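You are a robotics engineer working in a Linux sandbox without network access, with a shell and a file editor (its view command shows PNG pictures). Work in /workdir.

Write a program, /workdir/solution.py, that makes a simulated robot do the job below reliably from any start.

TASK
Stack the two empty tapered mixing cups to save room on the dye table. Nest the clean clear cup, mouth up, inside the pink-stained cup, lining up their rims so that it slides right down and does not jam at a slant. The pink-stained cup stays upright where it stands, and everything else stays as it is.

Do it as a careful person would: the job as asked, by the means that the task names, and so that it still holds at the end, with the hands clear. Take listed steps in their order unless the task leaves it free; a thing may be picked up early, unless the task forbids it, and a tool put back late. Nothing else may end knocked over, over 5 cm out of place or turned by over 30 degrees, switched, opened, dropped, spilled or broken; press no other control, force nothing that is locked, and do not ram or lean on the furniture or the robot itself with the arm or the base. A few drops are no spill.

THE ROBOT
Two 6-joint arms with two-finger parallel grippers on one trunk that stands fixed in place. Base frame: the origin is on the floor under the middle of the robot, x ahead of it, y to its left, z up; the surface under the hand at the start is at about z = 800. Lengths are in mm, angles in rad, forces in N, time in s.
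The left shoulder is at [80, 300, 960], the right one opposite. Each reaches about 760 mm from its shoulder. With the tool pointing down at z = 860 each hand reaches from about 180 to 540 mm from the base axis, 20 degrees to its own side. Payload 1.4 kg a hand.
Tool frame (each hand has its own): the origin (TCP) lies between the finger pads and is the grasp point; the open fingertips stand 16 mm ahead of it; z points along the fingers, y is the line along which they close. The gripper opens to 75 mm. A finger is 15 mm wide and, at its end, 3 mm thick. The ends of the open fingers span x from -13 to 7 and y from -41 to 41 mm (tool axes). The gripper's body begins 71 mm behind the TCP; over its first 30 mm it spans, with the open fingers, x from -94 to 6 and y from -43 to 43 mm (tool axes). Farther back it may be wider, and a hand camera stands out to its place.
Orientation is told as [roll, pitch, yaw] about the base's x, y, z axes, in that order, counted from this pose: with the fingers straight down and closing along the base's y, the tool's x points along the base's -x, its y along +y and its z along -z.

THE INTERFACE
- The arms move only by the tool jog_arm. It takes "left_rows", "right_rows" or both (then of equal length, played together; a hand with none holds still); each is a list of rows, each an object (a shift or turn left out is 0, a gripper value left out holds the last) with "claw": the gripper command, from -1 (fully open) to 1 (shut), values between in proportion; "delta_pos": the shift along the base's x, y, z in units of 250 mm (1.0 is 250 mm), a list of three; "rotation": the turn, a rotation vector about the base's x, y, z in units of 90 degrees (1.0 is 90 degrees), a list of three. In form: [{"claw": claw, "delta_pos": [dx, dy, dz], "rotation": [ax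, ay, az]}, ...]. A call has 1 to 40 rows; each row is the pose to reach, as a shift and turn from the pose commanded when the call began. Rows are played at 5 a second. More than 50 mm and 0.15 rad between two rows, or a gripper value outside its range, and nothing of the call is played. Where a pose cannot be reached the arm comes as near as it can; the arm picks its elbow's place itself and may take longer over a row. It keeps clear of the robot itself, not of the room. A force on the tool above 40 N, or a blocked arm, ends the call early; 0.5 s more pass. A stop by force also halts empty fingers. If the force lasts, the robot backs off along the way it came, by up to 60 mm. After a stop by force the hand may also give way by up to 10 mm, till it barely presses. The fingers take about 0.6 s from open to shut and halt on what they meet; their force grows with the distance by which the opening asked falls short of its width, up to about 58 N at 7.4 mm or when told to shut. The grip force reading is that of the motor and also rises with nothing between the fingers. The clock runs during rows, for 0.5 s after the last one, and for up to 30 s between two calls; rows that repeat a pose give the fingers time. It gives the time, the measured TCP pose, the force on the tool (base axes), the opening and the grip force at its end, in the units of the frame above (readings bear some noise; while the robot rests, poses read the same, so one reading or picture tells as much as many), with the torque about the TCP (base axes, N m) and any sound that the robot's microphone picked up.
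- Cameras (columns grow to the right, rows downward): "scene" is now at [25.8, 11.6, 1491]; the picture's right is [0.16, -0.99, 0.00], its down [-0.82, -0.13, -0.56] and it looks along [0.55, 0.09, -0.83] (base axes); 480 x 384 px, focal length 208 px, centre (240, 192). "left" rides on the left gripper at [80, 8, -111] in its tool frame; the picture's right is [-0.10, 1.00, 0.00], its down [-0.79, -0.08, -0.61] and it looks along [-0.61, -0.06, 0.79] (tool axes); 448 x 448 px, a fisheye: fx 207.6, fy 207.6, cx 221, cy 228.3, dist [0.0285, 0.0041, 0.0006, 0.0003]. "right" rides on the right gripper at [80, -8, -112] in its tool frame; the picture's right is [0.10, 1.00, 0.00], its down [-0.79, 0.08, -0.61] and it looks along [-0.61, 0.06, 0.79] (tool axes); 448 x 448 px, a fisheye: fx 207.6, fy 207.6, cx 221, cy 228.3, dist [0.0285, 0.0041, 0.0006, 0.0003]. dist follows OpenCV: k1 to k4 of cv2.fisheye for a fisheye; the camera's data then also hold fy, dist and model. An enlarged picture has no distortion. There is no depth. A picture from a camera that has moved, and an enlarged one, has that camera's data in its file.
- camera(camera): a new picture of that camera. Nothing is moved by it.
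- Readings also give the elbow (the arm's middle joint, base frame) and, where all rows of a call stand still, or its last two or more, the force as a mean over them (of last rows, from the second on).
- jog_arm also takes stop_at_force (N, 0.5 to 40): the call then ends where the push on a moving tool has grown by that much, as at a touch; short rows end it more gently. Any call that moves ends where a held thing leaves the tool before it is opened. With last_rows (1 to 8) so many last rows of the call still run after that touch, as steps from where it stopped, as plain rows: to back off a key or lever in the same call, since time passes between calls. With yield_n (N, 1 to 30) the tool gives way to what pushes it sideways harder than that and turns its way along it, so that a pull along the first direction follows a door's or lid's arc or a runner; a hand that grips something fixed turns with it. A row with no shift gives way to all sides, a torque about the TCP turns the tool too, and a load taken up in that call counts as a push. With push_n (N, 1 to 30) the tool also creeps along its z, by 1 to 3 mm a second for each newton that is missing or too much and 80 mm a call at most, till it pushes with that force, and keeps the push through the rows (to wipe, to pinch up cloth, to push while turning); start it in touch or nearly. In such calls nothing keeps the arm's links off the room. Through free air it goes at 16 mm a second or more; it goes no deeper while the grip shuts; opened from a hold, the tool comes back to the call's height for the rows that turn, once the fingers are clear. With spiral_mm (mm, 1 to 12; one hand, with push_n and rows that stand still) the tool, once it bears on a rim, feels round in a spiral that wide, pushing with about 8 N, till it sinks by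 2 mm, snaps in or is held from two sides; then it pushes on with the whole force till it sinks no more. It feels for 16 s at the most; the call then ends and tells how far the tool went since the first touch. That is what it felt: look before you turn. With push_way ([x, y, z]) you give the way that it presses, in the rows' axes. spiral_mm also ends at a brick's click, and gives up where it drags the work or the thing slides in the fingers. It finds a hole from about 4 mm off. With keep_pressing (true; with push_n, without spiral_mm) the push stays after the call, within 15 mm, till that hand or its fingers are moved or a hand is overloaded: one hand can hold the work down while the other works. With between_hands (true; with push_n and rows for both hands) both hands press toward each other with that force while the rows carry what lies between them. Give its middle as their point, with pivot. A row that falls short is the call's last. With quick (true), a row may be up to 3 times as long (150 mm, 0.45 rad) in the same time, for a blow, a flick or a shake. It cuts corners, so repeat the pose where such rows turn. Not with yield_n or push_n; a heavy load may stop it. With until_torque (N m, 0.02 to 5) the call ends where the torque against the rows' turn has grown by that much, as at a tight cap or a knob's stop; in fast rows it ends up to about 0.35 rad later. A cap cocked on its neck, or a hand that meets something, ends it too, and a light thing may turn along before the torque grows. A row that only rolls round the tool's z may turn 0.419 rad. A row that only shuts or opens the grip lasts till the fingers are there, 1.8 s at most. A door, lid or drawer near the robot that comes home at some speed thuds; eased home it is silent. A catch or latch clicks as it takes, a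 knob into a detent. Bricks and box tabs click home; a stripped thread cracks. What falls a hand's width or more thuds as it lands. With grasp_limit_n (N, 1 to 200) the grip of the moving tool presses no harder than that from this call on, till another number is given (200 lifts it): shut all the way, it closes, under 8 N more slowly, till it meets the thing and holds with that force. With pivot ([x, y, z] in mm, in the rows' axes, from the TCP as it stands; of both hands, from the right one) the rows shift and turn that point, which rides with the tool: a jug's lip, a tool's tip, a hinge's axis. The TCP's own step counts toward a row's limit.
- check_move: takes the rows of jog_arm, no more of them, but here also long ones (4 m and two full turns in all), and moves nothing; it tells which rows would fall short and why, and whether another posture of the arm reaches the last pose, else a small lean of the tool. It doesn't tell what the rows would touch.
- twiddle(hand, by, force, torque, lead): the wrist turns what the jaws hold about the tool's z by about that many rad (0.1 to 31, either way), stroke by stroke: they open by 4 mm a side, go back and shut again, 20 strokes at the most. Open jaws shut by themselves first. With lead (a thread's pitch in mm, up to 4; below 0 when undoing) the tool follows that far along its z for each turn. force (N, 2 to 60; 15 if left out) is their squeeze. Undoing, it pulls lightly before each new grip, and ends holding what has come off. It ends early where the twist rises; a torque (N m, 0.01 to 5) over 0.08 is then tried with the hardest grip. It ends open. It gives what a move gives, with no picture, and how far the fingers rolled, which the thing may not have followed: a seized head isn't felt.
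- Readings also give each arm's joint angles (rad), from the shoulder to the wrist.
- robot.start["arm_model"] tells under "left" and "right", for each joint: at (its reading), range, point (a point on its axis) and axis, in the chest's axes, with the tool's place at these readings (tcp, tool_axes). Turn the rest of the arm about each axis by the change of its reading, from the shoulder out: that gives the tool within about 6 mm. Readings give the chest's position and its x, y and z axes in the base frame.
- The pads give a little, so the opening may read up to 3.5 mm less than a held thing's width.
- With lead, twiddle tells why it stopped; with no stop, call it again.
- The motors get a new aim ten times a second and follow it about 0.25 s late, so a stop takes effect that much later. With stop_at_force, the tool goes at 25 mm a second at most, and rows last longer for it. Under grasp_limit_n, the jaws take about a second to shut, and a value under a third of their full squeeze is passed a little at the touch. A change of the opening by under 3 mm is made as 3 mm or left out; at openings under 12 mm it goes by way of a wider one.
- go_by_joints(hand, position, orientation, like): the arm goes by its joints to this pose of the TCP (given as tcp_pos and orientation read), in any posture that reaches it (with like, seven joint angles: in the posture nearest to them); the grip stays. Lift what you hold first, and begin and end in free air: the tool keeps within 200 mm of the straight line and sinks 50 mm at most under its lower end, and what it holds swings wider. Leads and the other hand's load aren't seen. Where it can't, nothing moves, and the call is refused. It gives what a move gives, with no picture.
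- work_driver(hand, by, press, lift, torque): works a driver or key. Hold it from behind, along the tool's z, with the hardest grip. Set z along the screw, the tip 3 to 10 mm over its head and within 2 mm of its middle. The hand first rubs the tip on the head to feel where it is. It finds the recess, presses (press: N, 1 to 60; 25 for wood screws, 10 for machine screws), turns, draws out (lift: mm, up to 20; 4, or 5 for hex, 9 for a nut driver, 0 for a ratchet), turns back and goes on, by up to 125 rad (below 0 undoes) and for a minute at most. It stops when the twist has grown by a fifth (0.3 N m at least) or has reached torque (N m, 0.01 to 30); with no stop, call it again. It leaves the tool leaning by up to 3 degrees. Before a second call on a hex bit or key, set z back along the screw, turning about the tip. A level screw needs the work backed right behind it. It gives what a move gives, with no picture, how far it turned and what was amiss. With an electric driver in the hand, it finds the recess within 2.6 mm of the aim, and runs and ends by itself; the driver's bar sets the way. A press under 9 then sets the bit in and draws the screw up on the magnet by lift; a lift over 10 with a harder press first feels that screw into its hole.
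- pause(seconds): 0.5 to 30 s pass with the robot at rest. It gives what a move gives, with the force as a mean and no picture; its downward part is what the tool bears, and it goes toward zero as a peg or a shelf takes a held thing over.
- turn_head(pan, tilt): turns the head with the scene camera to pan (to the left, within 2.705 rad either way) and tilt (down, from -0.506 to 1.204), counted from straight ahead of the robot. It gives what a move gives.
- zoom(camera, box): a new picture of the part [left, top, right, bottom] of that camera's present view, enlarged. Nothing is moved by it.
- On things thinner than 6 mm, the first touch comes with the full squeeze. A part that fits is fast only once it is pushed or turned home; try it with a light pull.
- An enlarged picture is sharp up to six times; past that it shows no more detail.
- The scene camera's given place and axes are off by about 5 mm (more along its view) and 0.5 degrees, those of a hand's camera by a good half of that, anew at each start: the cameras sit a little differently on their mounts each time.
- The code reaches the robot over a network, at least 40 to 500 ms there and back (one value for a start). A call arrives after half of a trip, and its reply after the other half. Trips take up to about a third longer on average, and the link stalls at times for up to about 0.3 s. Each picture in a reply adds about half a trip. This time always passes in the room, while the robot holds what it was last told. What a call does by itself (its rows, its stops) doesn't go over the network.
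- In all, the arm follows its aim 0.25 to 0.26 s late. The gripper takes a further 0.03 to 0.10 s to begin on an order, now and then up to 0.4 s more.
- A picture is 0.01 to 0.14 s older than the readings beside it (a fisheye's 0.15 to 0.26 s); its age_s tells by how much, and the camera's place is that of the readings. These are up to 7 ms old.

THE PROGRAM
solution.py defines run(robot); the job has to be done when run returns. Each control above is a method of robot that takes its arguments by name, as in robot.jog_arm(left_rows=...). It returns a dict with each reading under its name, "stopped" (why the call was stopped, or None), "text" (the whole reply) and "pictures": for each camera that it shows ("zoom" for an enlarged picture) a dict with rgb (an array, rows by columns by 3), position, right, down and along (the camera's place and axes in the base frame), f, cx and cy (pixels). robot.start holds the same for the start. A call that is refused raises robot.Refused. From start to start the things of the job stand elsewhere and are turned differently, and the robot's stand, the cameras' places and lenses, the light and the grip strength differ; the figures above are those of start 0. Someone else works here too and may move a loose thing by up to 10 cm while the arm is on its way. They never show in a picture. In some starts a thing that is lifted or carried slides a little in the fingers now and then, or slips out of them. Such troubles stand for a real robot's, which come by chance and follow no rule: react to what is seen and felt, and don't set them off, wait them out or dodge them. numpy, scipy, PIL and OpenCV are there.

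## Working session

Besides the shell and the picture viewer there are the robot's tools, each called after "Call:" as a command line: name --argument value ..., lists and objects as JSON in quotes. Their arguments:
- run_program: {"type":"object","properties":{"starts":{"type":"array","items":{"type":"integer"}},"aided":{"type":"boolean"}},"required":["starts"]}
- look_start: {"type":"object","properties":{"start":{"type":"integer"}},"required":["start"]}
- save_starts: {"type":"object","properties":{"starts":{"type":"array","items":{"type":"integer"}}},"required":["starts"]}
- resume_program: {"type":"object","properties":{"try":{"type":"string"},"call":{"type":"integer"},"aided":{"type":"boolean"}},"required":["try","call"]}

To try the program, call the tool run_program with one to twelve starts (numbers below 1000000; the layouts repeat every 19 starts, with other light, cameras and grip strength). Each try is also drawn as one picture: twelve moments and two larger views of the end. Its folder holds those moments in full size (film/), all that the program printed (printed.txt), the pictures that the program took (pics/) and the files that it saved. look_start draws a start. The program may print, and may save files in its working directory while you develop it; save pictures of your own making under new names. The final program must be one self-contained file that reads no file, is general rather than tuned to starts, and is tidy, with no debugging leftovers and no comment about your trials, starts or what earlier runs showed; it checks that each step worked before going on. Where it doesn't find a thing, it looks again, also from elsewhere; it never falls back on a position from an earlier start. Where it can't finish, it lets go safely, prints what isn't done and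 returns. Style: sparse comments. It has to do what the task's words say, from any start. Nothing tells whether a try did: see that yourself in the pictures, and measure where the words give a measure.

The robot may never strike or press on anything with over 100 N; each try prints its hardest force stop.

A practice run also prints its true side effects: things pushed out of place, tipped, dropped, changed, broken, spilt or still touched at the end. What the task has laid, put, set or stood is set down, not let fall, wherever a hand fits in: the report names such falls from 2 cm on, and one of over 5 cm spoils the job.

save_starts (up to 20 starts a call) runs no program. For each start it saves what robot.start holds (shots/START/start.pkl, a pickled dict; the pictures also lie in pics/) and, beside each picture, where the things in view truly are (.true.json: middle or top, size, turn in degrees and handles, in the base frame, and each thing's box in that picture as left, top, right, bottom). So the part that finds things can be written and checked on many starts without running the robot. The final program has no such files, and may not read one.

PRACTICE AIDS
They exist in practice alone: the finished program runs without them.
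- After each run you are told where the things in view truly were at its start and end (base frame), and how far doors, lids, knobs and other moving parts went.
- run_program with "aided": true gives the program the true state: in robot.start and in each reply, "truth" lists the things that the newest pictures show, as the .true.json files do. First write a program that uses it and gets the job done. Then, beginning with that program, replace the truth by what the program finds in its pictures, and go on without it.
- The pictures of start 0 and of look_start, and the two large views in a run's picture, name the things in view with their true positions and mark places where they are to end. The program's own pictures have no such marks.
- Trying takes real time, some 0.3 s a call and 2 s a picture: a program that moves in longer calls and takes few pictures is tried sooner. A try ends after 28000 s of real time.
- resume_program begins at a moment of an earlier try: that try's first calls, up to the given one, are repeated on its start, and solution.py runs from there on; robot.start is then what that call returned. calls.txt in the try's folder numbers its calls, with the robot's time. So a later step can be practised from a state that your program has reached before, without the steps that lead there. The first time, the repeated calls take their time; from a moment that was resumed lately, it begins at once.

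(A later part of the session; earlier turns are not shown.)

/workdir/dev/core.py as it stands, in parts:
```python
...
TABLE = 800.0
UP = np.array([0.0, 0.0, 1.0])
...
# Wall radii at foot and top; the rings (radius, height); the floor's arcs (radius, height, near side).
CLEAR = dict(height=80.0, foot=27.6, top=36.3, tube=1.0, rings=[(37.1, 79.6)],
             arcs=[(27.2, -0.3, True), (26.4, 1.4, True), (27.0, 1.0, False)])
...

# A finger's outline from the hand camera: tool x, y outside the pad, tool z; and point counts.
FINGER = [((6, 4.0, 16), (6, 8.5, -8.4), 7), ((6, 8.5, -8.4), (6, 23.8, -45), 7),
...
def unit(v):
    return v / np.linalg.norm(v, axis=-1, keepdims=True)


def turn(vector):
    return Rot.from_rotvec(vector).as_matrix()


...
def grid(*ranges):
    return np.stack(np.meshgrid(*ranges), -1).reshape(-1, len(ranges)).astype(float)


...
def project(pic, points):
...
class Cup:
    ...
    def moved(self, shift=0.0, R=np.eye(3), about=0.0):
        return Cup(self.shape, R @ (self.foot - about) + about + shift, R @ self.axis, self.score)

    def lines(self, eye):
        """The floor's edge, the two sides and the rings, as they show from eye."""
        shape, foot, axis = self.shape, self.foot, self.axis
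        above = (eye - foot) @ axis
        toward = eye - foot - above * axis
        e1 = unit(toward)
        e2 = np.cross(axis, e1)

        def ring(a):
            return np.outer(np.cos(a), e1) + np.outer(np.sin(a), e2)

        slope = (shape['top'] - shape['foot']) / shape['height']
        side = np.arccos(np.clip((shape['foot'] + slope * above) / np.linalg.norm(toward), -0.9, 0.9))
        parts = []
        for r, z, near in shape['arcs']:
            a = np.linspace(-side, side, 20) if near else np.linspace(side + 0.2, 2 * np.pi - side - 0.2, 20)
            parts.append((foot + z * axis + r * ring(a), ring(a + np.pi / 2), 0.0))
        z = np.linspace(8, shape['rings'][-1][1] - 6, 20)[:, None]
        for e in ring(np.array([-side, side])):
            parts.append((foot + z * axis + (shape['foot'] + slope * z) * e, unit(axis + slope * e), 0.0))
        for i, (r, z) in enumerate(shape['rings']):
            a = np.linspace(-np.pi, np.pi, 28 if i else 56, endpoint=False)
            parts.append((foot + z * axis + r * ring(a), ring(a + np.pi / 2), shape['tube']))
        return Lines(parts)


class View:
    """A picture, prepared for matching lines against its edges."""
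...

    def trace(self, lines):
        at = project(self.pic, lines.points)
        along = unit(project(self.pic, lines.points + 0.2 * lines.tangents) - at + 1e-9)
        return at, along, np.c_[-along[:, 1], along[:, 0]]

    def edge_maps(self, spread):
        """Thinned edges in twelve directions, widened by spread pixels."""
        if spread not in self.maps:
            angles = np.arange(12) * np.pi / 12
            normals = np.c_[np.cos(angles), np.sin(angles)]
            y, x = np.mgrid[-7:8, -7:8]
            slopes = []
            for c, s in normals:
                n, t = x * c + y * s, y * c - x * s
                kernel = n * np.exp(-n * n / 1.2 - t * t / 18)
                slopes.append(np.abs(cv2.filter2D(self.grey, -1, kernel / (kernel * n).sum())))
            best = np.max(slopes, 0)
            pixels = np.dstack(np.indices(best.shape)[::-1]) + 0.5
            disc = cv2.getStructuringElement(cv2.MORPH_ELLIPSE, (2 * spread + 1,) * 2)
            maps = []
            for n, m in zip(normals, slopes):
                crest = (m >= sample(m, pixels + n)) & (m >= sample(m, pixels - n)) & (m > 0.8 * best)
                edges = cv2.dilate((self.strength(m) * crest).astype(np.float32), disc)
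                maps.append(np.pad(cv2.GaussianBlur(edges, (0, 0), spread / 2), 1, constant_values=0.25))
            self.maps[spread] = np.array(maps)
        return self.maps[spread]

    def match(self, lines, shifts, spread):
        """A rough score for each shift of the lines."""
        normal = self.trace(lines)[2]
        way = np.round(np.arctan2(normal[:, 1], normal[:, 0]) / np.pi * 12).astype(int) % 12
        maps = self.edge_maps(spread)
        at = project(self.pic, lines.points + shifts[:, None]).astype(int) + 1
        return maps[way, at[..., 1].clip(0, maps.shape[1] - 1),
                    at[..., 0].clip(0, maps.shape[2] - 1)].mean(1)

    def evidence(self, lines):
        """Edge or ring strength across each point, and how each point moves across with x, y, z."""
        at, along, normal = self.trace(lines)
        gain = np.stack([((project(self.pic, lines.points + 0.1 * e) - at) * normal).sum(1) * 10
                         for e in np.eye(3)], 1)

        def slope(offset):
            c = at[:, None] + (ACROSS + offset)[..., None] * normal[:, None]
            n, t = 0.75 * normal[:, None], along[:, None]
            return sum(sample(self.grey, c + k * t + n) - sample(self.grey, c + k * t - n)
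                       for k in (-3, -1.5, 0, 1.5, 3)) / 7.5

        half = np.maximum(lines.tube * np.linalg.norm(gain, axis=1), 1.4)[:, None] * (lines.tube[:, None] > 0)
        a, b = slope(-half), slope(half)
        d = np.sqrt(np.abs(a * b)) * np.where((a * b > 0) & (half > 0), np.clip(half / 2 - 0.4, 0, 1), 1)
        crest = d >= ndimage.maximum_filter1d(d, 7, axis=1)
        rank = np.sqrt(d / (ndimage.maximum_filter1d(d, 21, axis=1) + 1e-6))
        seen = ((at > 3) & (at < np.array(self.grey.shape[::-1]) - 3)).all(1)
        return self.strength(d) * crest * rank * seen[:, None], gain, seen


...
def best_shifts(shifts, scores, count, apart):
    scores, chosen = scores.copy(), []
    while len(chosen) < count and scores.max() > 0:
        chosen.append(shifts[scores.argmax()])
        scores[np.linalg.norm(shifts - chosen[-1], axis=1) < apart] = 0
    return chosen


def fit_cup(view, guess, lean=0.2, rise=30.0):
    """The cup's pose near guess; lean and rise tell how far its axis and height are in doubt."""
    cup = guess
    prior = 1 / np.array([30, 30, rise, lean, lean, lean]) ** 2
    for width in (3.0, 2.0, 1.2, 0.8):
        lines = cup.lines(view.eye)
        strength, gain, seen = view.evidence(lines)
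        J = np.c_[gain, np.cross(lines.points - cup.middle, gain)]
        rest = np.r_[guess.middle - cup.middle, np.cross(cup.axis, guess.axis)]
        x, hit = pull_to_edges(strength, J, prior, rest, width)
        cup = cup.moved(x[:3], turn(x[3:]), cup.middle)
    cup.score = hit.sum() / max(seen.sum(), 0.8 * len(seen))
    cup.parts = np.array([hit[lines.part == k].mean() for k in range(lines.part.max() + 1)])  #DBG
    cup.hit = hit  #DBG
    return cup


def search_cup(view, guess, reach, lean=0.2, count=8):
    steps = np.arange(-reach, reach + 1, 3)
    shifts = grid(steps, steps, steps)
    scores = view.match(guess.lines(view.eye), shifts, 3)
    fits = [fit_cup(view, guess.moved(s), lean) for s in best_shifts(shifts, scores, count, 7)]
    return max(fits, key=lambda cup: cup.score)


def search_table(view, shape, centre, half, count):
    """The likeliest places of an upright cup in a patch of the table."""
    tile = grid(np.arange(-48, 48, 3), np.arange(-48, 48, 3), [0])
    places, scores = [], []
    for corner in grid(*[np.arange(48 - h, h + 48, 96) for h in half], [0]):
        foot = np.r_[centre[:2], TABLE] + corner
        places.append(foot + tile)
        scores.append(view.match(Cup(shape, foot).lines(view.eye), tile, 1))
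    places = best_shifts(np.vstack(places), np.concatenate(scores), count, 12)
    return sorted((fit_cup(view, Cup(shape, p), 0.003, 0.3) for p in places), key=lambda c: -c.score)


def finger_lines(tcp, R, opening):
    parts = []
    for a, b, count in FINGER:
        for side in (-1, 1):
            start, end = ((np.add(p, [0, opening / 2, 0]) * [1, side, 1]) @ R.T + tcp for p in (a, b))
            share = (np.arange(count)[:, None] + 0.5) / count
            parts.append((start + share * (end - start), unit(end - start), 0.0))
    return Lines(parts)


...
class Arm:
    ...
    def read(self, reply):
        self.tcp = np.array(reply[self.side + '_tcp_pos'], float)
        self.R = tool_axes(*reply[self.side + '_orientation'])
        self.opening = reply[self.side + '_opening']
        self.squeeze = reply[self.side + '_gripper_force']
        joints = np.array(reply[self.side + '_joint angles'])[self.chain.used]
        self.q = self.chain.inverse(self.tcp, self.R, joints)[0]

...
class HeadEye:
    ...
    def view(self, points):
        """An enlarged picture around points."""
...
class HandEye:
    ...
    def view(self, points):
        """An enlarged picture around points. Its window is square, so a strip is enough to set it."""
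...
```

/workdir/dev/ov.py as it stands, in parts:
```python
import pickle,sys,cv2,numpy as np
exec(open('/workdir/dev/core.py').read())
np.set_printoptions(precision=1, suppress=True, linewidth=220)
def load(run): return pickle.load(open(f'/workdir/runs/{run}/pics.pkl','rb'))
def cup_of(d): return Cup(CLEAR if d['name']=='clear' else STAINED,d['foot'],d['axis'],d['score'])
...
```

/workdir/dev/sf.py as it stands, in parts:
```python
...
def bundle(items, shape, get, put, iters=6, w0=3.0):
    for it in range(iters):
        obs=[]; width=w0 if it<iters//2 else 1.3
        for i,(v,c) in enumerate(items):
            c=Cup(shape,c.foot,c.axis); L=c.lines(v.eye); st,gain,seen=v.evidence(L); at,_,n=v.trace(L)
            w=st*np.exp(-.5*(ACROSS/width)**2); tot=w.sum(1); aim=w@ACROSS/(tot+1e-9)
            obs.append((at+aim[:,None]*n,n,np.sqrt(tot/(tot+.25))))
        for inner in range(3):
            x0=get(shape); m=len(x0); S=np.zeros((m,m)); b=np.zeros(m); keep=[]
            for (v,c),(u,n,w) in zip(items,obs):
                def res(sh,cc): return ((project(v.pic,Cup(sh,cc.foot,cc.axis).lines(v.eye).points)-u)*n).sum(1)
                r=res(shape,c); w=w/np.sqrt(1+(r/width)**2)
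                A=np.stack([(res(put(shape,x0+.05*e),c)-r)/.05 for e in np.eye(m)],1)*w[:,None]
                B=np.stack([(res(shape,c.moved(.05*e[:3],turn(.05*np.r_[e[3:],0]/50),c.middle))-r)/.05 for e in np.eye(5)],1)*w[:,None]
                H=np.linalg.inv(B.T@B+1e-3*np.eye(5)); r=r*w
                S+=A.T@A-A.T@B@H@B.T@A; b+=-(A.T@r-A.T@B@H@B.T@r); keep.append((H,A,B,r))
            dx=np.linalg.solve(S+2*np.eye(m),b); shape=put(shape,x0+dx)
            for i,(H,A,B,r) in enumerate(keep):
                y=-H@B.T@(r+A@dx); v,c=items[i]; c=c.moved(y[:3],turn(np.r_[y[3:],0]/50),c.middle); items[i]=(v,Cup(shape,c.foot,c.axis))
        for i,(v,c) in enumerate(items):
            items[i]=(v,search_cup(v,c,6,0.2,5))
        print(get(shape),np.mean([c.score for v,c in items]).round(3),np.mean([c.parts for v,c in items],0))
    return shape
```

View /tmp/a.png

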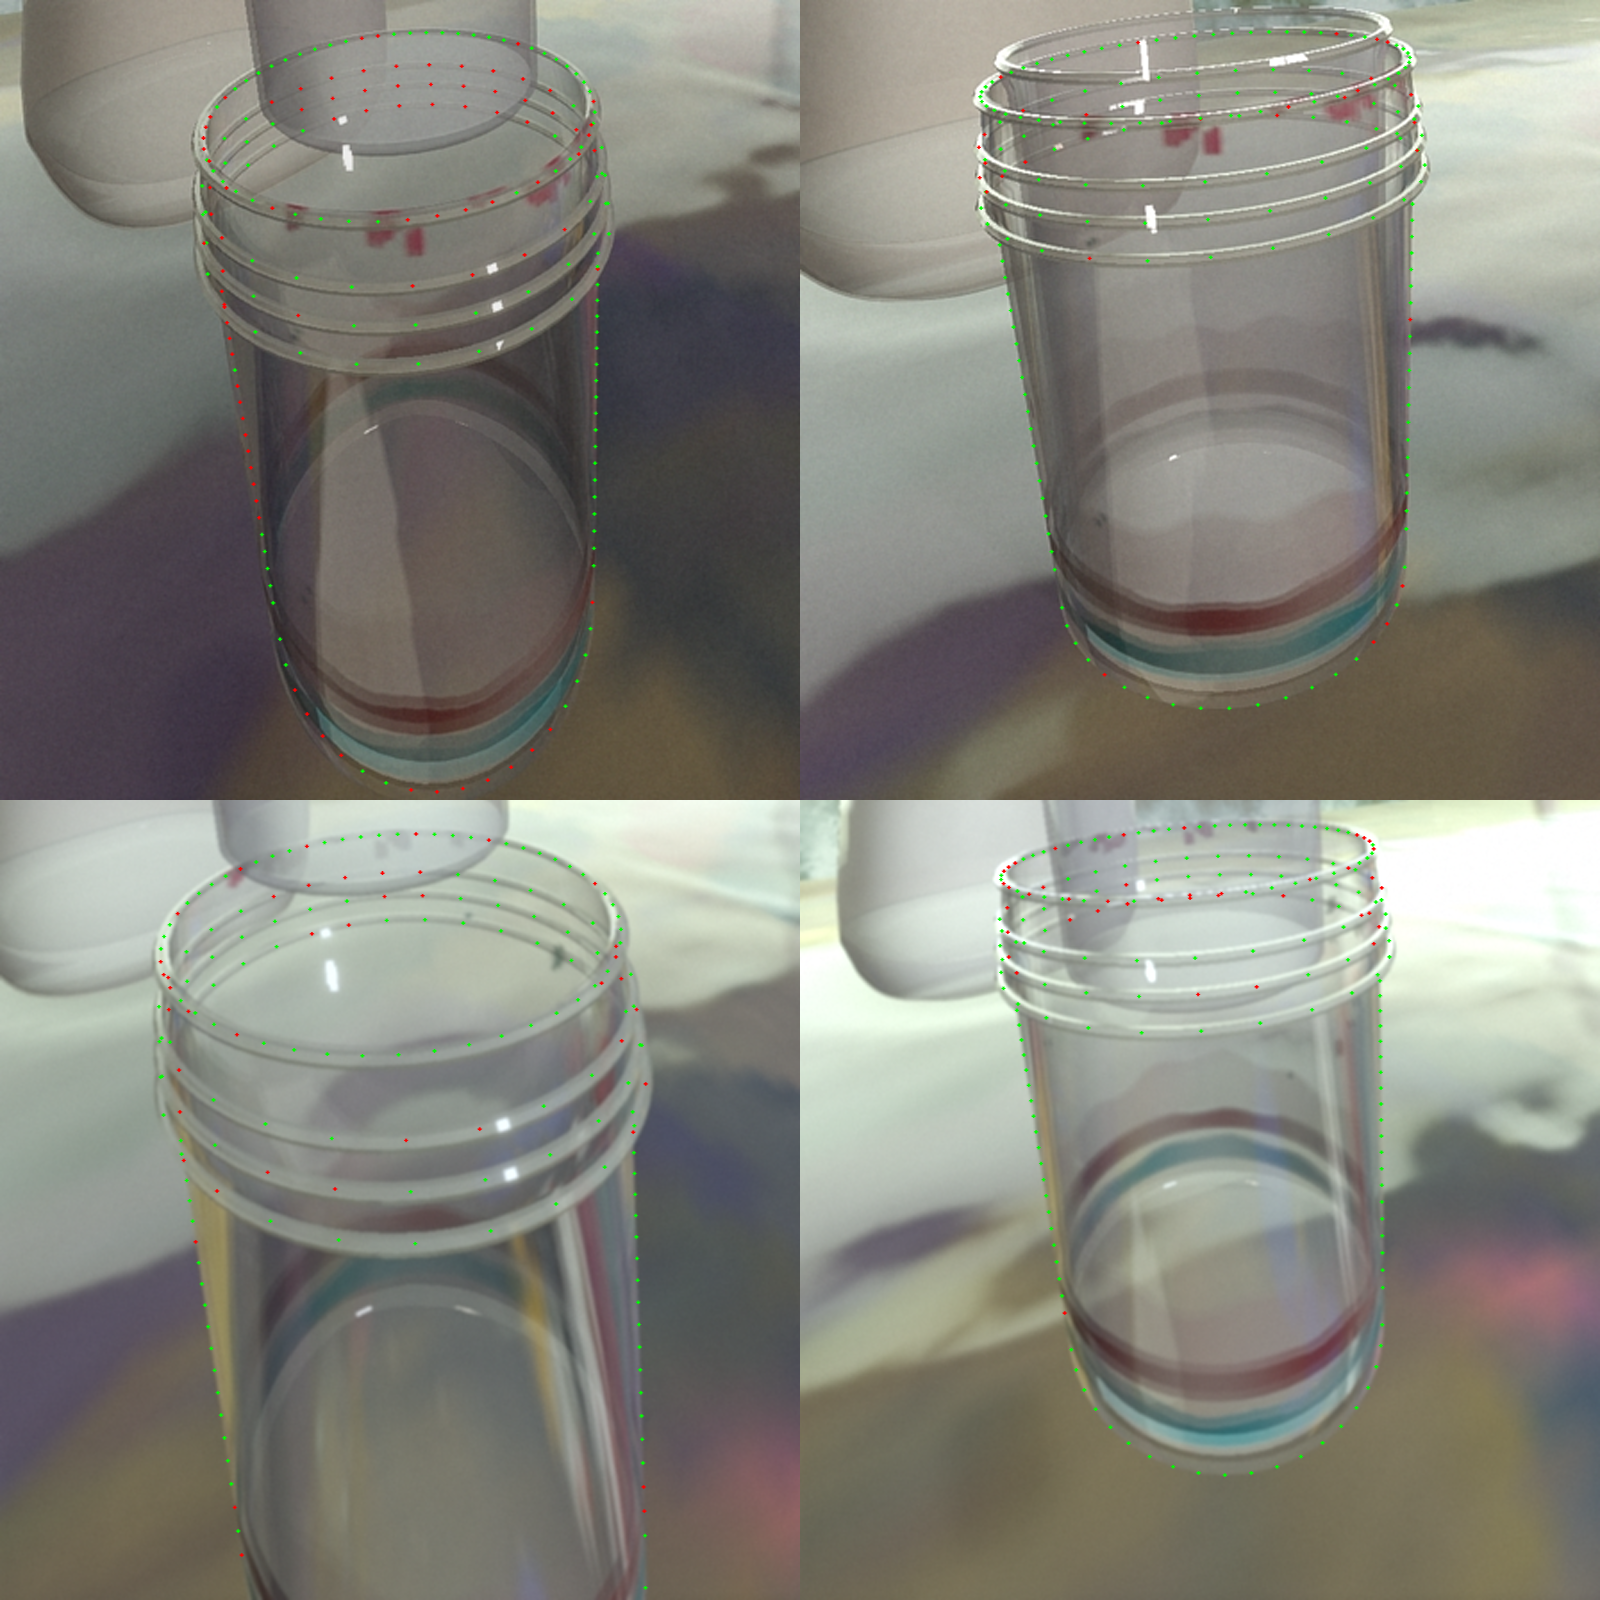

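```bash
cd /workdir && python3 - <<'E'
s=open('dev/core.py').read()
old=s[s.index("CLEAR = dict"):s.index("# A finger's outline")]
new='''CLEAR = dict(height=80.0, foot=27.5, top=36.5, tube=1.05, rings=[(37.1, 79.7)],
             arcs=[(27.0, 0.0, True), (26.2, 1.1, True), (26.3, 1.6, False)])
STAINED = dict(height=83.0, foot=29.5, top=41.5, tube=0.9, arcs=[(29.7, 1.9, True)],
               rings=[(40.5, 82.5), (41.0, 74.0), (41.0, 69.0), (40.9, 64.0)])

'''
s=s.replace(old,new)
old=s[s.index("def search_cup"):s.index("def search_table")]
new='''def search_cup(view, guess, reach, lean=0.2, count=8):
    """The best fit within reach of guess."""
    ray = guess.middle - view.eye
    step = 4 * (ray @ view.pic['along']) / view.pic['f']
    side = unit(np.cross(ray, view.pic['down']))
    across, deep = (np.linspace(-reach, reach, 2 * int(np.ceil(reach / s)) + 1) for s in (step, 2.5 * step))
    shifts = grid(across, across, deep) @ [side, unit(np.cross(ray, side)), unit(ray)]
    scores = view.match(guess.lines(view.eye), shifts, 3)
    fits = [fit_cup(view, guess.moved(s), lean) for s in best_shifts(shifts, scores, count, 3 * step)]
    best = max(fits, key=lambda cup: cup.score)
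    fits = [fit_cup(view, Cup(best.shape, best.foot + d * unit(ray), best.axis), min(lean, 0.05)) for d in (-3, 0, 3)]
    return max(fits + [best], key=lambda cup: cup.score)


'''
s=s.replace(old,new)
open('dev/core.py','w').write(s)
E
cat > dev/t1.py <<'E'
import glob,time
exec(open('/workdir/dev/ov.py').read().split("if __name__")[0])
from multiprocessing import Pool
def one(a):
    run,i=a; d=load(run)[i]; v=View(d['pic']); rng=np.random.default_rng(i)
    g=cup_of(d['guess']); far=np.linalg.norm(g.foot-cup_of(d['fit']).foot)>7 and d['call']<27
    reach=24 if far else 9; fits=[]; t=time.time()
    for k in range(6):
        gg=g.moved(rng.uniform(-1,1,3)*3*(k>0),turn(rng.normal(size=3)*(0.035 if far else 0.015)*(k>0)),g.middle)
        fits.append(search_cup(v,gg,reach))
    t=(time.time()-t)/6
    b=max(fits,key=lambda c:c.score); dev=[np.linalg.norm(c.mouth-b.mouth) for c in fits]
    other=STAINED if g.shape is CLEAR else CLEAR
    neg=search_cup(v,Cup(other,b.foot,b.axis),9).score
    side=unit(np.cross(b.foot-v.eye,UP)); neg2=max(search_cup(v,b.moved(s*30*side),9).score for s in(-1,1))
    tr=d['truth'].get(d['fit']['name'])
    return f"{run[4:]:8s}{d['call']:3d} {d['tag']:5s} {d['fit']['name']:7s} {b.score:.2f} min {min(c.score for c in fits):.2f} dev {np.max(dev):4.1f} other {neg:.2f} off {neg2:.2f} mouth {b.mouth} lean {np.degrees(b.axis[:2])} t {t:.1f}"
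if __name__=='__main__':
    jobs=[(r.split('/')[-1],i) for r in sorted(glob.glob('/workdir/runs/'+sys.argv[1])) for i,d in enumerate(load(r.split('/')[-1])) if d['tag'] in('sight','held') and not(d['tag']=='held' and 18<d['call']<23)]
    cv2.setNumThreads(1)
    with Pool() as p: print('\n'.join(p.map(one,jobs)))
E
nproc; export OMP_NUM_THREADS=1 OPENBLAS_NUM_THREADS=1; time python3 dev/t1.py '013_*'
```

```text
2
start0    9 sight clear   0.69 min 0.68 dev  0.1 other 0.42 off 0.26 mouth [582.8 -93.7 886.2] lean [-0.9  2.8] t 0.2
start0   11 sight clear   0.62 min 0.61 dev  0.0 other 0.29 off 0.22 mouth [588.  -91.  884.4] lean [0.3 0.3] t 0.2
start0   13 sight clear   0.61 min 0.61 dev  0.0 other 0.29 off 0.22 mouth [586.9 -91.5 884.9] lean [0.2 0.2] t 0.2
start0   15 sight clear   0.58 min 0.56 dev  1.2 other 0.34 off 0.21 mouth [587.4 -90.6 885.2] lean [ 0.1 -0.1] t 0.2
start0   17 held  clear   0.64 min 0.63 dev  0.0 other 0.33 off 0.24 mouth [587.1 -91.2 885.2] lean [-0.  -0.1] t 0.2
start0   23 held  clear   0.63 min 0.62 dev  0.1 other 0.35 off 0.21 mouth [640.7  97.9 985.9] lean [ 0.2 -0.4] t 0.2
start0   24 sight stained 0.64 min 0.48 dev  1.5 other 0.37 off 0.17 mouth [653.3 103.6 887. ] lean [-0.4 -0.4] t 0.5
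start0   26 held  clear   0.65 min 0.65 dev  0.1 other 0.39 off 0.20 mouth [645.3 105.1 971.5] lean [ 1.  -0.5] t 0.2
start0   27 sight stained 0.61 min 0.61 dev  0.1 other 0.47 off 0.17 mouth [652.1 103.4 885.9] lean [ 0.2 -0.4] t 0.2
start0   29 sight stained 0.69 min 0.68 dev  0.0 other 0.50 off 0.25 mouth [651.1 101.  885.6] lean [ 0.3 -0.3] t 0.2
start0   31 sight stained 0.66 min 0.65 dev  0.1 other 0.50 off 0.28 mouth [649.8 101.3 885.7] lean [ 0.2 -0.3] t 0.2
start0   33 sight stained 0.69 min 0.68 dev  0.0 other 0.50 off 0.26 mouth [647.8 103.7 885.7] lean [ 0.  -0.1] t 0.2
start0   34 held  clear   0.66 min 0.65 dev  0.1 other 0.44 off 0.21 mouth [648.8 102.6 904.4] lean [ 0.7 -0.4] t 0.2
start0   36 sight stained 0.67 min 0.66 dev  0.0 other 0.59 off 0.26 mouth [648.  104.3 885.8] lean [ 0.  -0.1] t 0.2
start0   38 sight stained 0.65 min 0.56 dev  0.8 other 0.54 off 0.31 mouth [648.7 104.5 886.6] lean [ 0.3 -0.3] t 0.2
start0   40 sight stained 0.72 min 0.59 dev  3.5 other 0.53 off 0.29 mouth [648.6 105.1 886.2] lean [ 0.3 -0.4] t 0.2
start1    9 sight clear   0.65 min 0.64 dev  0.1 other 0.43 off 0.29 mouth [ 532.8 -118.3  892.2] lean [-4.5  0.2] t 0.2
start1   11 sight clear   0.63 min 0.62 dev  0.1 other 0.28 off 0.21 mouth [ 532.  -120.1  889.9] lean [-0.6 -0.4] t 0.2
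start1   13 sight clear   0.60 min 0.60 dev  0.0 other 0.30 off 0.18 mouth [ 531.9 -119.6  889.8] lean [-0.3 -0.1] t 0.2
start1   15 sight clear   0.60 min 0.59 dev  0.1 other 0.32 off 0.21 mouth [ 534.7 -117.2  890. ] lean [-0.2 -0.1] t 0.2
start1   17 held  clear   0.70 min 0.70 dev  0.0 other 0.36 off 0.22 mouth [ 534.7 -118.3  890.3] lean [-0.5 -0.1] t 0.2
start1   23 held  clear   0.63 min 0.62 dev  0.1 other 0.36 off 0.25 mouth [610.9  18.3 991.4] lean [-0.5  0.2] t 0.2
start1   24 sight stained 0.69 min 0.58 dev  1.3 other 0.47 off 0.21 mouth [616.9  26.1 893.1] lean [-0.1 -1.5] t 0.4
start1   26 held  clear   0.64 min 0.63 dev  0.2 other 0.36 off 0.24 mouth [612.3  27.5 982.5] lean [-0.4 -0.1] t 0.2
start1   27 sight stained 0.71 min 0.70 dev  0.1 other 0.49 off 0.18 mouth [616.2  25.4 892.6] lean [ 0.1 -1.1] t 0.2
start1   29 sight stained 0.71 min 0.63 dev  2.8 other 0.53 off 0.25 mouth [613.9  23.3 891. ] lean [ 0.6 -1.1] t 0.2
start1   31 sight stained 0.71 min 0.70 dev  0.1 other 0.51 off 0.32 mouth [612.2  21.9 891.2] lean [ 0.6 -1.2] t 0.2
start1   33 sight stained 0.68 min 0.67 dev  0.1 other 0.50 off 0.32 mouth [611.3  22.9 891. ] lean [ 0.8 -1.1] t 0.2
start1   34 held  clear   0.69 min 0.69 dev  0.1 other 0.42 off 0.24 mouth [611.8  23.4 911.7] lean [-0.6 -0.2] t 0.2
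start1   36 sight stained 0.66 min 0.48 dev 14.3 other 0.50 off 0.31 mouth [611.3  24.1 891.5] lean [ 0.9 -0.5] t 0.2
start1   38 sight stained 0.64 min 0.62 dev  0.2 other 0.54 off 0.33 mouth [611.   23.8 893.3] lean [-0.  -0.8] t 0.2
start1   40 sight stained 0.75 min 0.73 dev  0.1 other 0.55 off 0.29 mouth [610.9  22.1 891.6] lean [ 0.7 -1.2] t 0.2
start12   9 sight clear   0.62 min 0.60 dev  1.0 other 0.44 off 0.30 mouth [645.8 -19.  870.4] lean [ 1.  -3.7] t 0.2
start12  11 sight clear   0.65 min 0.64 dev  0.0 other 0.31 off 0.21 mouth [646.6 -23.2 871.3] lean [ 0.2 -0.6] t 0.2
start12  13 sight clear   0.63 min 0.63 dev  0.0 other 0.32 off 0.17 mouth [646.3 -22.3 871.6] lean [-0.1 -0.2] t 0.2
start12  15 sight clear   0.62 min 0.60 dev  1.1 other 0.35 off 0.19 mouth [648.4 -22.2 872.1] lean [-0.3  0.1] t 0.2
start12  17 held  clear   0.66 min 0.65 dev  0.1 other 0.30 off 0.26 mouth [648.1 -24.5 872. ] lean [-0.4  0.1] t 0.2
start12  23 held  clear   0.63 min 0.63 dev  0.0 other 0.35 off 0.25 mouth [721.2 127.1 969.9] lean [-0.4 -0.8] t 0.2
start12  24 sight stained 0.70 min 0.56 dev  3.4 other 0.47 off 0.20 mouth [722.1 131.7 874.3] lean [ 0.8 -0.1] t 0.4
start12  26 held  clear   0.61 min 0.60 dev  0.1 other 0.33 off 0.22 mouth [716.5 132.6 961.6] lean [-0.3 -0.6] t 0.2
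start12  27 sight stained 0.68 min 0.67 dev  0.1 other 0.55 off 0.19 mouth [722.3 131.3 874.8] lean [ 0.6 -0.1] t 0.2
start12  29 sight stained 0.77 min 0.76 dev  0.0 other 0.49 off 0.27 mouth [720.9 128.4 873.9] lean [0.9 0. ] t 0.2
start12  31 sight stained 0.66 min 0.66 dev  0.1 other 0.53 off 0.34 mouth [719.6 127.6 873.8] lean [ 0.9 -0.1] t 0.2
start12  33 sight stained 0.72 min 0.71 dev  0.0 other 0.55 off 0.30 mouth [722.9 126.4 874.1] lean [ 0.7 -0.3] t 0.2
start12  34 held  clear   0.63 min 0.62 dev  0.1 other 0.37 off 0.24 mouth [725.3 123.3 894. ] lean [-0.3 -0.1] t 0.2
start12  36 sight stained 0.70 min 0.56 dev  2.6 other 0.50 off 0.33 mouth [724.  125.2 873.8] lean [ 0.6 -0.1] t 0.2
start12  38 sight stained 0.68 min 0.48 dev 12.9 other 0.56 off 0.35 mouth [723.9 125.6 874.8] lean [ 0.7 -0. ] t 0.2
start12  40 sight stained 0.70 min 0.50 dev 16.4 other 0.60 off 0.33 mouth [723.1 123.5 874.2] lean [0.8 0. ] t 0.2
start6    9 sight clear   0.62 min 0.61 dev  1.2 other 0.41 off 0.28 mouth [517.9  17.1 872.3] lean [ 1.2 -0.4] t 0.2
start6   11 sight clear   0.58 min 0.57 dev  0.1 other 0.29 off 0.19 mouth [519.3  15.5 874.1] lean [0.2 0.1] t 0.2
start6   13 sight clear   0.54 min 0.52 dev  1.4 other 0.31 off 0.18 mouth [520.3  17.3 873.9] lean [ 0.8 -0.3] t 0.2
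start6   15 sight clear   0.53 min 0.52 dev  1.4 other 0.32 off 0.19 mouth [523.9  16.6 874.4] lean [ 1.2 -0.8] t 0.2
start6   17 sight clear   0.54 min 0.54 dev  1.2 other 0.28 off 0.20 mouth [524.   16.9 874.5] lean [ 1.2 -1. ] t 0.2
start6   23 held  clear   0.58 min 0.58 dev  0.1 other 0.29 off 0.20 mouth [521.9  19.9 976.5] lean [ 1.3 -1.2] t 0.2
start6   25 held  clear   0.64 min 0.64 dev  0.1 other 0.35 off 0.27 mouth [609.8 140.  974.1] lean [ 1.4 -1.1] t 0.2
start6   26 sight stained 0.70 min 0.69 dev  0.1 other 0.44 off 0.20 mouth [614.1 136.3 876.3] lean [ 1.5 -1.1] t 0.4
start6   28 held  clear   0.66 min 0.65 dev  0.2 other 0.33 off 0.25 mouth [617.3 134.4 968.8] lean [ 0.5 -0.6] t 0.2
start6   29 sight stained 0.71 min 0.69 dev  0.1 other 0.43 off 0.21 mouth [612.9 133.4 876.6] lean [ 1.9 -1.1] t 0.2
start6   31 sight stained 0.64 min 0.56 dev  1.8 other 0.49 off 0.25 mouth [613.7 132.4 876.2] lean [ 1.4 -0.7] t 0.2
start6   33 sight stained 0.66 min 0.66 dev  0.1 other 0.53 off 0.30 mouth [614.  132.3 876.5] lean [ 1.5 -0.7] t 0.2
start6   35 sight stained 0.66 min 0.54 dev  2.2 other 0.51 off 0.29 mouth [620.6 125.9 876.7] lean [ 1.3 -0.7] t 0.2
start6   36 held  clear   0.66 min 0.65 dev  0.1 other 0.38 off 0.22 mouth [625.5 124.2 897.8] lean [ 1.2 -0.9] t 0.2
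start6   38 sight stained 0.67 min 0.66 dev  0.0 other 0.52 off 0.27 mouth [620.9 126.6 877. ] lean [ 1.2 -0.7] t 0.2
start6   40 sight stained 0.62 min 0.50 dev  6.9 other 0.53 off 0.34 mouth [622.  128.8 877.3] lean [ 1.7 -0.6] t 0.2
start6   42 sight stained 0.70 min 0.69 dev  0.1 other 0.54 off 0.29 mouth [620.4 126.7 876.2] lean [ 1.8 -1. ] t 0.2
real	1m2.932s
user	1m48.624s
sys	0m3.368s
```

```bash
cd /workdir && python3 - <<'E'
s=open('dev/core.py').read()
old=s[s.index("def search_cup"):s.index("def finger_lines")]
new='''def search_cup(view, guess, reach, lean=0.2):
    """The best fit within about reach of guess."""
    ray = guess.middle - view.eye
    step = 4 * (ray @ view.pic['along']) / view.pic['f']
    ray = unit(ray)
    side = unit(np.cross(ray, view.pic['down']))
    across, deep = (np.linspace(-reach, reach, 2 * int(reach / s) + 3) for s in (step, 2.5 * step))
    shifts = grid(across, across, deep) @ [side, np.cross(ray, side), ray]
    scores = view.match(guess.lines(view.eye), shifts, 3)
    best = likeliest(fit_cup(view, guess.moved(s), lean) for s in [0, *best_shifts(shifts, scores, 10, 3 * step)])
    for _ in range(2):
        hops = [k * v for v in (2.5 * ray, 5 * ray, 5 * best.axis, 1.2 * side) for k in (-1, 1)]
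        best = likeliest([best, *(fit_cup(view, best.moved(hop), lean) for hop in hops)])
    return best


def search_table(view, shape, centre, half, rise=0):
    """The likeliest places of an upright cup in a patch of the table, whose height may be off by rise."""
    tile = grid(np.arange(-48, 48, 3), np.arange(-48, 48, 3), np.arange(-rise, rise + 1, 4))
    places, scores = [], []
    for corner in grid(*[np.arange(48 - h, h + 47, 96) for h in half], [0]):
        foot = np.r_[centre[:2], TABLE] + corner
        places.append(foot + tile)
        scores.append(view.match(Cup(shape, foot).lines(view.eye), tile, 1))
    places = best_shifts(np.vstack(places), np.concatenate(scores), 10, 20)
    fits = (fit_cup(view, Cup(shape, p), 0.003 + rise / 500, 0.3 + rise) for p in places)
    return sorted(fits, key=lambda cup: -cup.score)


'''
s=s.replace(old,new)
s=s.replace('''def fit_cup(''','''def likeliest(cups):
    return max(cups, key=lambda cup: cup.score)


def fit_cup(''',1)
s=s.replace("    cup.parts =","    cup.rim_score = hit[lines.tube > 0].mean()\n    cup.parts =")
open('dev/core.py','w').write(s)
E
cat > dev/t2.py <<'E'
import glob,time
exec(open('/workdir/dev/ov.py').read().split("if __name__")[0])
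for r in sorted(glob.glob('/workdir/runs/013_*')):
    D=load(r.split('/')[-1]); print(r[-8:])
    v=View(D[0]['pic']); tr=D[0]['truth']
    for sh,n in((CLEAR,'clear'),(STAINED,'stained')):
        t=time.time(); cs=search_table(v,sh,[590,0],[240,288]); print('  ',n,tr[n]['centre'],[(c.foot[:2].round().tolist(),round(float(c.score),2)) for c in cs[:5]],round(time.time()-t,1))
    for d in D:
        if d['tag'] in('head','end'):
            v=View(d['pic']); g=cup_of(d['guess']); print('  ',d['tag'],d['guess']['name'],[round(search_table(v,sh,g.foot,[48,48])[0].score,2) for sh in(CLEAR,STAINED)])
    S=[d for d in D if d['tag']=='sight' and d['fit']['name']=='stained']
    for d in S[:2]+S[3:]:
        v=View(d['pic']); g=search_cup(v,cup_of(d['guess']),12)
        e=Cup(CLEAR,g.foot+8*g.axis,g.axis); c=likeliest([fit_cup(v,e.moved(s)) for s in grid([-1.5,1.5],[-1.5,1.5],[-1.5,0,1.5])])
        print('  ',d['call'],round(g.score,2),'inner',c.mouth-g.mouth,np.degrees(c.axis-g.axis)[:2],round(c.score,2),'rim',round(c.rim_score,2),d['truth']['clear']['centre'][2])
E
export OMP_NUM_THREADS=1 OPENBLAS_NUM_THREADS=1; python3 dev/t2.py | sed 's/np.float64//g'
```

```text
3_start0
   clear [587.0, -89.0, 840.0] [([579.0, -91.0], 0.75), ([642.0, 96.0], 0.53), ([419.0, -168.0], 0.51), ([626.0, -271.0], 0.34), ([647.0, -276.0], 0.33)] 0.5
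   stained [652.0, 102.0, 841.0] [([643.0, 98.0], 0.57), ([430.0, -173.0], 0.39), ([582.0, -89.0], 0.29), ([639.0, -277.0], 0.24), ([619.0, -272.0], 0.24)] 0.5
   head clear [(0.69), (0.25)]
   head stained [(0.5), (0.67)]
   end stained [(0.63), (0.62)]
   24 0.64 inner [-3.7  1.2  2.6] [-0.4  0. ] 0.38 rim 0.41 942.0
   27 0.61 inner [4.3 0.  1.5] [3.  0.3] 0.39 rim 0.46 929.0
   31 0.65 inner [ 1.1 -0.4  0.6] [ 1.1 -0.2] 0.48 rim 0.49 879.0
   33 0.68 inner [ 1.1 -3.   1.9] [ 0.6 -0.4] 0.44 rim 0.4 862.0
   36 0.67 inner [-0.7  0.1  5. ] [-1.1  0.2] 0.58 rim 0.56 848.0
   38 0.65 inner [ 3.6 -0.5  5. ] [ 0.1 -0.1] 0.54 rim 0.71 849.0
   40 0.62 inner [-0.1  1.4  4.6] [-1.   0.5] 0.53 rim 0.71 849.0
3_start1
   clear [535.0, -111.0, 840.0] [([532.0, -117.0], 0.81), ([616.0, 15.0], 0.53), ([422.0, -173.0], 0.47), ([601.0, 17.0], 0.36), ([617.0, -253.0], 0.36)] 0.4
   stained [617.0, 25.0, 841.0] [([614.0, 18.0], 0.64), ([433.0, -178.0], 0.38), ([537.0, -119.0], 0.31), ([397.0, -258.0], 0.22), ([639.0, -283.0], 0.21)] 0.4
   head clear [(0.76), (0.23)]
   head stained [(0.51), (0.71)]
   end stained [(0.58), (0.67)]
   24 0.69 inner [-2.6  1.6  2.3] [-0.6 -0.2] 0.44 rim 0.46 942.0
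   27 0.7 inner [5.3 1.6 0.2] [1.4 1.5] 0.4 rim 0.4 933.0
   31 0.71 inner [ 2.3 -4.5  1.7] [ 0.4 -3.3] 0.44 rim 0.39 881.0
   33 0.68 inner [-0.1  0.2  5.8] [ 3.  -1.7] 0.51 rim 0.25 864.0
   36 0.66 inner [-2.5  3.1  6.3] [-1.1  1.9] 0.5 rim 0.39 849.0
   38 0.7 inner [0.3 0.7 2.6] [ 1.9 -0.9] 0.55 rim 0.6 849.0
   40 0.75 inner [ 0.9 -0.1  4.3] [ 1.5 -0.6] 0.56 rim 0.56 849.0
_start12
   clear [640.0, -21.0, 840.0] [([643.0, -21.0], 0.81), ([721.0, 124.0], 0.54), ([451.0, -197.0], 0.53), ([477.0, -116.0], 0.46), ([682.0, -264.0], 0.39)] 0.4
   stained [717.0, 127.0, 841.0] [([721.0, 126.0], 0.6), ([721.0, 126.0], 0.6), ([462.0, -202.0], 0.42), ([489.0, -119.0], 0.32), ([672.0, -250.0], 0.27)] 0.3
   head clear [(0.79), (0.28)]
   head stained [(0.51), (0.71)]
   end stained [(0.57), (0.69)]
   24 0.7 inner [-4.7  1.2  2.9] [-0.3 -0.5] 0.44 rim 0.44 938.0
   27 0.68 inner [0.8 2.6 3.6] [ 0.7 -0.3] 0.44 rim 0.41 930.0
   31 0.67 inner [ 6.5  0.9 -0.6] [2.4 0.6] 0.52 rim 0.65 881.0
   33 0.72 inner [ 6.7 -3.1  1.7] [ 2.5 -2.1] 0.49 rim 0.42 863.0
   36 0.7 inner [-0.1 -0.5  6.1] [-0.5 -0.5] 0.53 rim 0.59 850.0
   38 0.68 inner [-0.7 -0.1  6.2] [-0.3 -0.1] 0.57 rim 0.54 850.0
   40 0.7 inner [-0.5 -0.1  6.2] [-0.3 -0.1] 0.61 rim 0.77 850.0
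3_start6
   clear [515.0, 19.0, 840.0] [([512.0, 25.0], 0.8), ([395.0, -195.0], 0.54), ([421.0, -113.0], 0.5), ([613.0, 136.0], 0.47), ([622.0, -264.0], 0.42)] 0.4
   stained [611.0, 133.0, 841.0] [([610.0, 139.0], 0.61), ([405.0, -200.0], 0.43), ([432.0, -116.0], 0.36), ([518.0, 25.0], 0.3), ([669.0, -223.0], 0.25)] 0.3
   head clear [(0.71), (0.3)]
   head stained [(0.49), (0.68)]
   end stained [(0.53), (0.65)]
   26 0.69 inner [-0.9 -0.3  1. ] [-1.   0.8] 0.39 rim 0.41 940.0
   29 0.7 inner [-0.9 -0.3  0.9] [-1.1  0.8] 0.37 rim 0.44 935.0
   33 0.67 inner [5.7 1.3 0.4] [0.7 1.6] 0.46 rim 0.51 877.0
   35 0.66 inner [8.6 0.7 1.8] [3.2 0.3] 0.43 rim 0.37 864.0
   38 0.67 inner [-0.5  0.1  5.7] [-0.9  0.1] 0.52 rim 0.67 849.0
   40 0.62 inner [ 2.8 -0.5  4.9] [ 2.8 -0.8] 0.56 rim 0.69 849.0
   42 0.71 inner [ 0.5 -0.1  4.2] [ 1.1 -0.4] 0.54 rim 0.55 849.0
```

```bash
cd /workdir && python3 - <<'E'
s=open('dev/core.py').read()
s=s.replace("tube=1.05, rings=[(37.1, 79.7)],","tube=1.05, side_points=20, rings=[(37.1, 79.7)],")
s=s.replace("tube=0.9, arcs=[(29.7, 1.9, True)],","tube=0.9, side_points=20, arcs=[(29.7, 1.9, True)],")
s=s.replace("(40.9, 64.0)])\n","(40.9, 64.0)])\nCLEAR_RIM = dict(CLEAR, side_points=0, arcs=[])\n")
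s=s.replace("shape['rings'][-1][1] - 6, 20)","shape['rings'][-1][1] - 6, shape['side_points'])")
s=s.replace("    cup.rim_score = hit[lines.tube > 0].mean()\n","")
s=s.replace("hit[lines.part == k].mean() for k in range(lines.part.max() + 1)","hit[lines.part == k].mean() for k in np.unique(lines.part)")
old=s[s.index("    def match(self"):s.index("    def evidence(self")]
new='''    def match(self, lines, shifts, spread):
        """A rough score for each shift of the lines."""
        _, _, normal, gain = self.trace(lines)
        way = np.round(np.arctan2(normal[:, 1], normal[:, 0]) / np.pi * 12).astype(int) % 12
        maps = self.edge_maps(spread)
        half = normal * (lines.tube * np.linalg.norm(gain, axis=1))[:, None]
        middle = project(self.pic, lines.points + shifts[:, None]) + 1
        return sum(maps[way, at[..., 1].clip(0, maps.shape[1] - 1), at[..., 0].clip(0, maps.shape[2] - 1)].mean(1)
                   for at in ((middle - half).astype(int), (middle + half).astype(int)))

'''
s=s.replace(old,new)
old=s[s.index("    def trace(self"):s.index("    def edge_maps(self")]
new='''    def trace(self, lines):
        """Each point's pixel, direction and normal, and how far it moves across with x, y and z."""
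        at = project(self.pic, lines.points)
        along = unit(project(self.pic, lines.points + 0.2 * lines.tangents) - at + 1e-9)
        normal = np.c_[-along[:, 1], along[:, 0]]
        gain = [((project(self.pic, lines.points + 0.1 * e) - at) * normal).sum(1) * 10 for e in np.eye(3)]
        return at, along, normal, np.stack(gain, 1)

'''
s=s.replace(old,new)
old=s[s.index('''        """Edge or ring strength'''):s.index("        def slope(offset)")]
new='''        """The strength of an edge, or of a tube's two edges, at offsets across each point."""
        at, along, normal, gain = self.trace(lines)

'''
s=s.replace(old,new)
s=s.replace('''def finger_lines(''','''def search_inside(view, outer):
    """The clear cup as it sits in the outer cup, judged by its rim; None if no rim shows there."""
    def fits_in(shift):
        return (shift[..., 2] > 3) & (np.hypot(shift[..., 0], shift[..., 1]) < 2 + 0.3 * shift[..., 2])

    flush = Cup(CLEAR_RIM, outer.mouth - CLEAR['height'] * outer.axis, outer.axis)
    shifts = grid(np.arange(-14, 14.1, 1.0), np.arange(-14, 14.1, 1.0), np.arange(3.5, 45, 0.75))
    shifts = shifts[fits_in(shifts)]
    scores = view.match(flush.lines(view.eye), shifts, 2)
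    rims = [fit_cup(view, flush.moved(s), 0.05) for s in best_shifts(shifts, scores, 12, 2.5)]
    rims = [Cup(CLEAR, r.foot, r.axis, r.score) for r in rims if fits_in(r.mouth - outer.mouth)]
    return likeliest(rims) if rims else None


def finger_lines(''',1)
open('dev/core.py','w').write(s)
E
sed -i 's/at,_,n=v.trace(L)/at,_,n,_=v.trace(L)/' dev/sf.py
cat > dev/t2.py <<'E'
import glob,time
exec(open('/workdir/dev/ov.py').read().split("if __name__")[0])
for r in sorted(glob.glob('/workdir/runs/013_*')):
    D=load(r.split('/')[-1]); print(r[-8:])
    S=[d for d in D if d['tag']=='sight' and d['fit']['name']=='stained']
    for d in S[:2]+S[3:]:
        v=View(d['pic']); g=search_cup(v,cup_of(d['guess']),12); c=search_inside(v,g)
        print('  ',d['call'],round(g.score,2),'inner',c and (c.mouth-g.mouth,np.degrees(c.axis-g.axis)[:2],round(c.score,2)),d['truth']['clear']['centre'][2]-844)
E
export OMP_NUM_THREADS=1 OPENBLAS_NUM_THREADS=1; python3 dev/t2.py | sed 's/np.float64//g;s/array//g';  python3 dev/t1.py '013_*' | awk '$9>1.5' | cut -c1-150
```

```text
3_start0
   24 0.64 inner (([-5.7,  2.7, 19.3]), ([ 3.4, -2.9]), (0.27)) 98.0
   27 0.61 inner (([ 2.6, -7.7, 21.9]), ([-1.5,  0.7]), (0.14)) 85.0
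   31 0.66 inner (([ -6. , -14. ,  44.8]), ([0., 0.]), (0.0)) 35.0
   33 0.68 inner (([0.4, 1.7, 6. ]), ([-1.9,  0.6]), (0.4)) 18.0
   36 0.67 inner (([ 1.2, -0.5,  4.6]), ([ 0.3, -0.2]), (0.74)) 4.0
   38 0.55 inner (([ 1.1, -0.4,  4.5]), ([ 1.2, -0.9]), (0.71)) 5.0
   40 0.72 inner (([ 0.8, -0.3,  5.1]), ([0.4, 0. ]), (0.8)) 5.0
3_start1
   24 0.69 inner (([-2. ,  1.8,  3.1]), ([ 1.4, -0.7]), (0.44)) 98.0
   27 0.7 inner (([ 1., -8., 29.]), ([0., 0.]), (0.0)) 89.0
   31 0.72 inner (([-1.1,  0.4,  6.3]), ([-0.3, -2.6]), (0.26)) 37.0
   33 0.68 inner (([-2.6,  0.5,  3.9]), ([-3.,  2.]), (0.48)) 20.0
   36 0.66 inner (([-3.5, -0.7,  5.8]), ([-2.9, -0.5]), (0.6)) 5.0
   38 0.7 inner (([-1.8, -0. ,  4.1]), ([ 2.4, -3.9]), (0.64)) 5.0
   40 0.75 inner None 5.0
_start12
   24 0.7 inner (([  3.1, -12.1,  39.9]), ([-0. ,  0.3]), (0.13)) 94.0
   27 0.68 inner (([ 0.7, -0.8,  3.5]), ([ 4.4, -0.6]), (0.44)) 86.0
   31 0.67 inner (([ -6. , -14. ,  44.8]), ([0., 0.]), (0.0)) 37.0
   33 0.72 inner (([1.9, 1.4, 7.7]), ([-3.4,  0.8]), (0.35)) 19.0
   36 0.7 inner (([ 0. , -0.5,  6.1]), ([-0.5, -0.4]), (0.7)) 6.0
   38 0.68 inner (([0.7, 0.5, 5.1]), ([-1.9, -0.6]), (0.53)) 6.0
   40 0.7 inner (([ 2.2, -1. ,  5.9]), ([-0.4, -0. ]), (0.83)) 6.0
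3_start6
   26 0.69 inner None 96.0
   29 0.7 inner (([-2.1,  1.4,  3.1]), ([ 2.3, -0.4]), (0.42)) 91.0
   33 0.67 inner (([ -6. , -14. ,  44.8]), ([0., 0.]), (0.0)) 33.0
   35 0.66 inner (([-3.9,  0.6, 19. ]), ([-0.4, -0.2]), (0.12)) 20.0
   38 0.67 inner (([-0.2,  0.1,  5.7]), ([-0.8,  0.1]), (0.69)) 5.0
   40 0.52 inner (([-0.4, -1.3,  5.8]), ([0.5, 0.5]), (0.73)) 5.0
   42 0.7 inner (([ 0.9, -0.2,  5.5]), ([-0.8,  0.7]), (0.7)) 5.0
start0   27 sight stained 0.61 min 0.54 dev  1.8 other 0.47 off 0.20 mouth [652.1 103.5 885.9] lean [ 0.2 -0.4] t 0.4
start0   38 sight stained 0.65 min 0.55 dev  2.3 other 0.55 off 0.31 mouth [648.7 104.5 886.6] lean [ 0.2 -0.3] t 0.5
start0   40 sight stained 0.73 min 0.62 dev  3.5 other 0.53 off 0.28 mouth [648.6 105.1 886.2] lean [ 0.3 -0.4] t 0.5
start1   36 sight stained 0.67 min 0.48 dev 14.3 other 0.51 off 0.31 mouth [611.3  24.1 891.5] lean [ 0.9 -0.5] t 0.4
start1   40 sight stained 0.75 min 0.63 dev  6.4 other 0.55 off 0.31 mouth [610.9  22.1 891.6] lean [ 0.7 -1.2] t 0.4
start12  40 sight stained 0.70 min 0.50 dev 18.3 other 0.61 off 0.38 mouth [723.1 123.5 874.2] lean [0.8 0.1] t 0.5
start6   31 sight stained 0.64 min 0.57 dev  1.9 other 0.49 off 0.27 mouth [613.6 132.4 876.2] lean [ 1.4 -0.7] t 0.6
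start6   40 sight stained 0.62 min 0.51 dev  4.2 other 0.56 off 0.33 mouth [621.9 128.8 877.3] lean [ 1.7 -0.6] t 0.5
```

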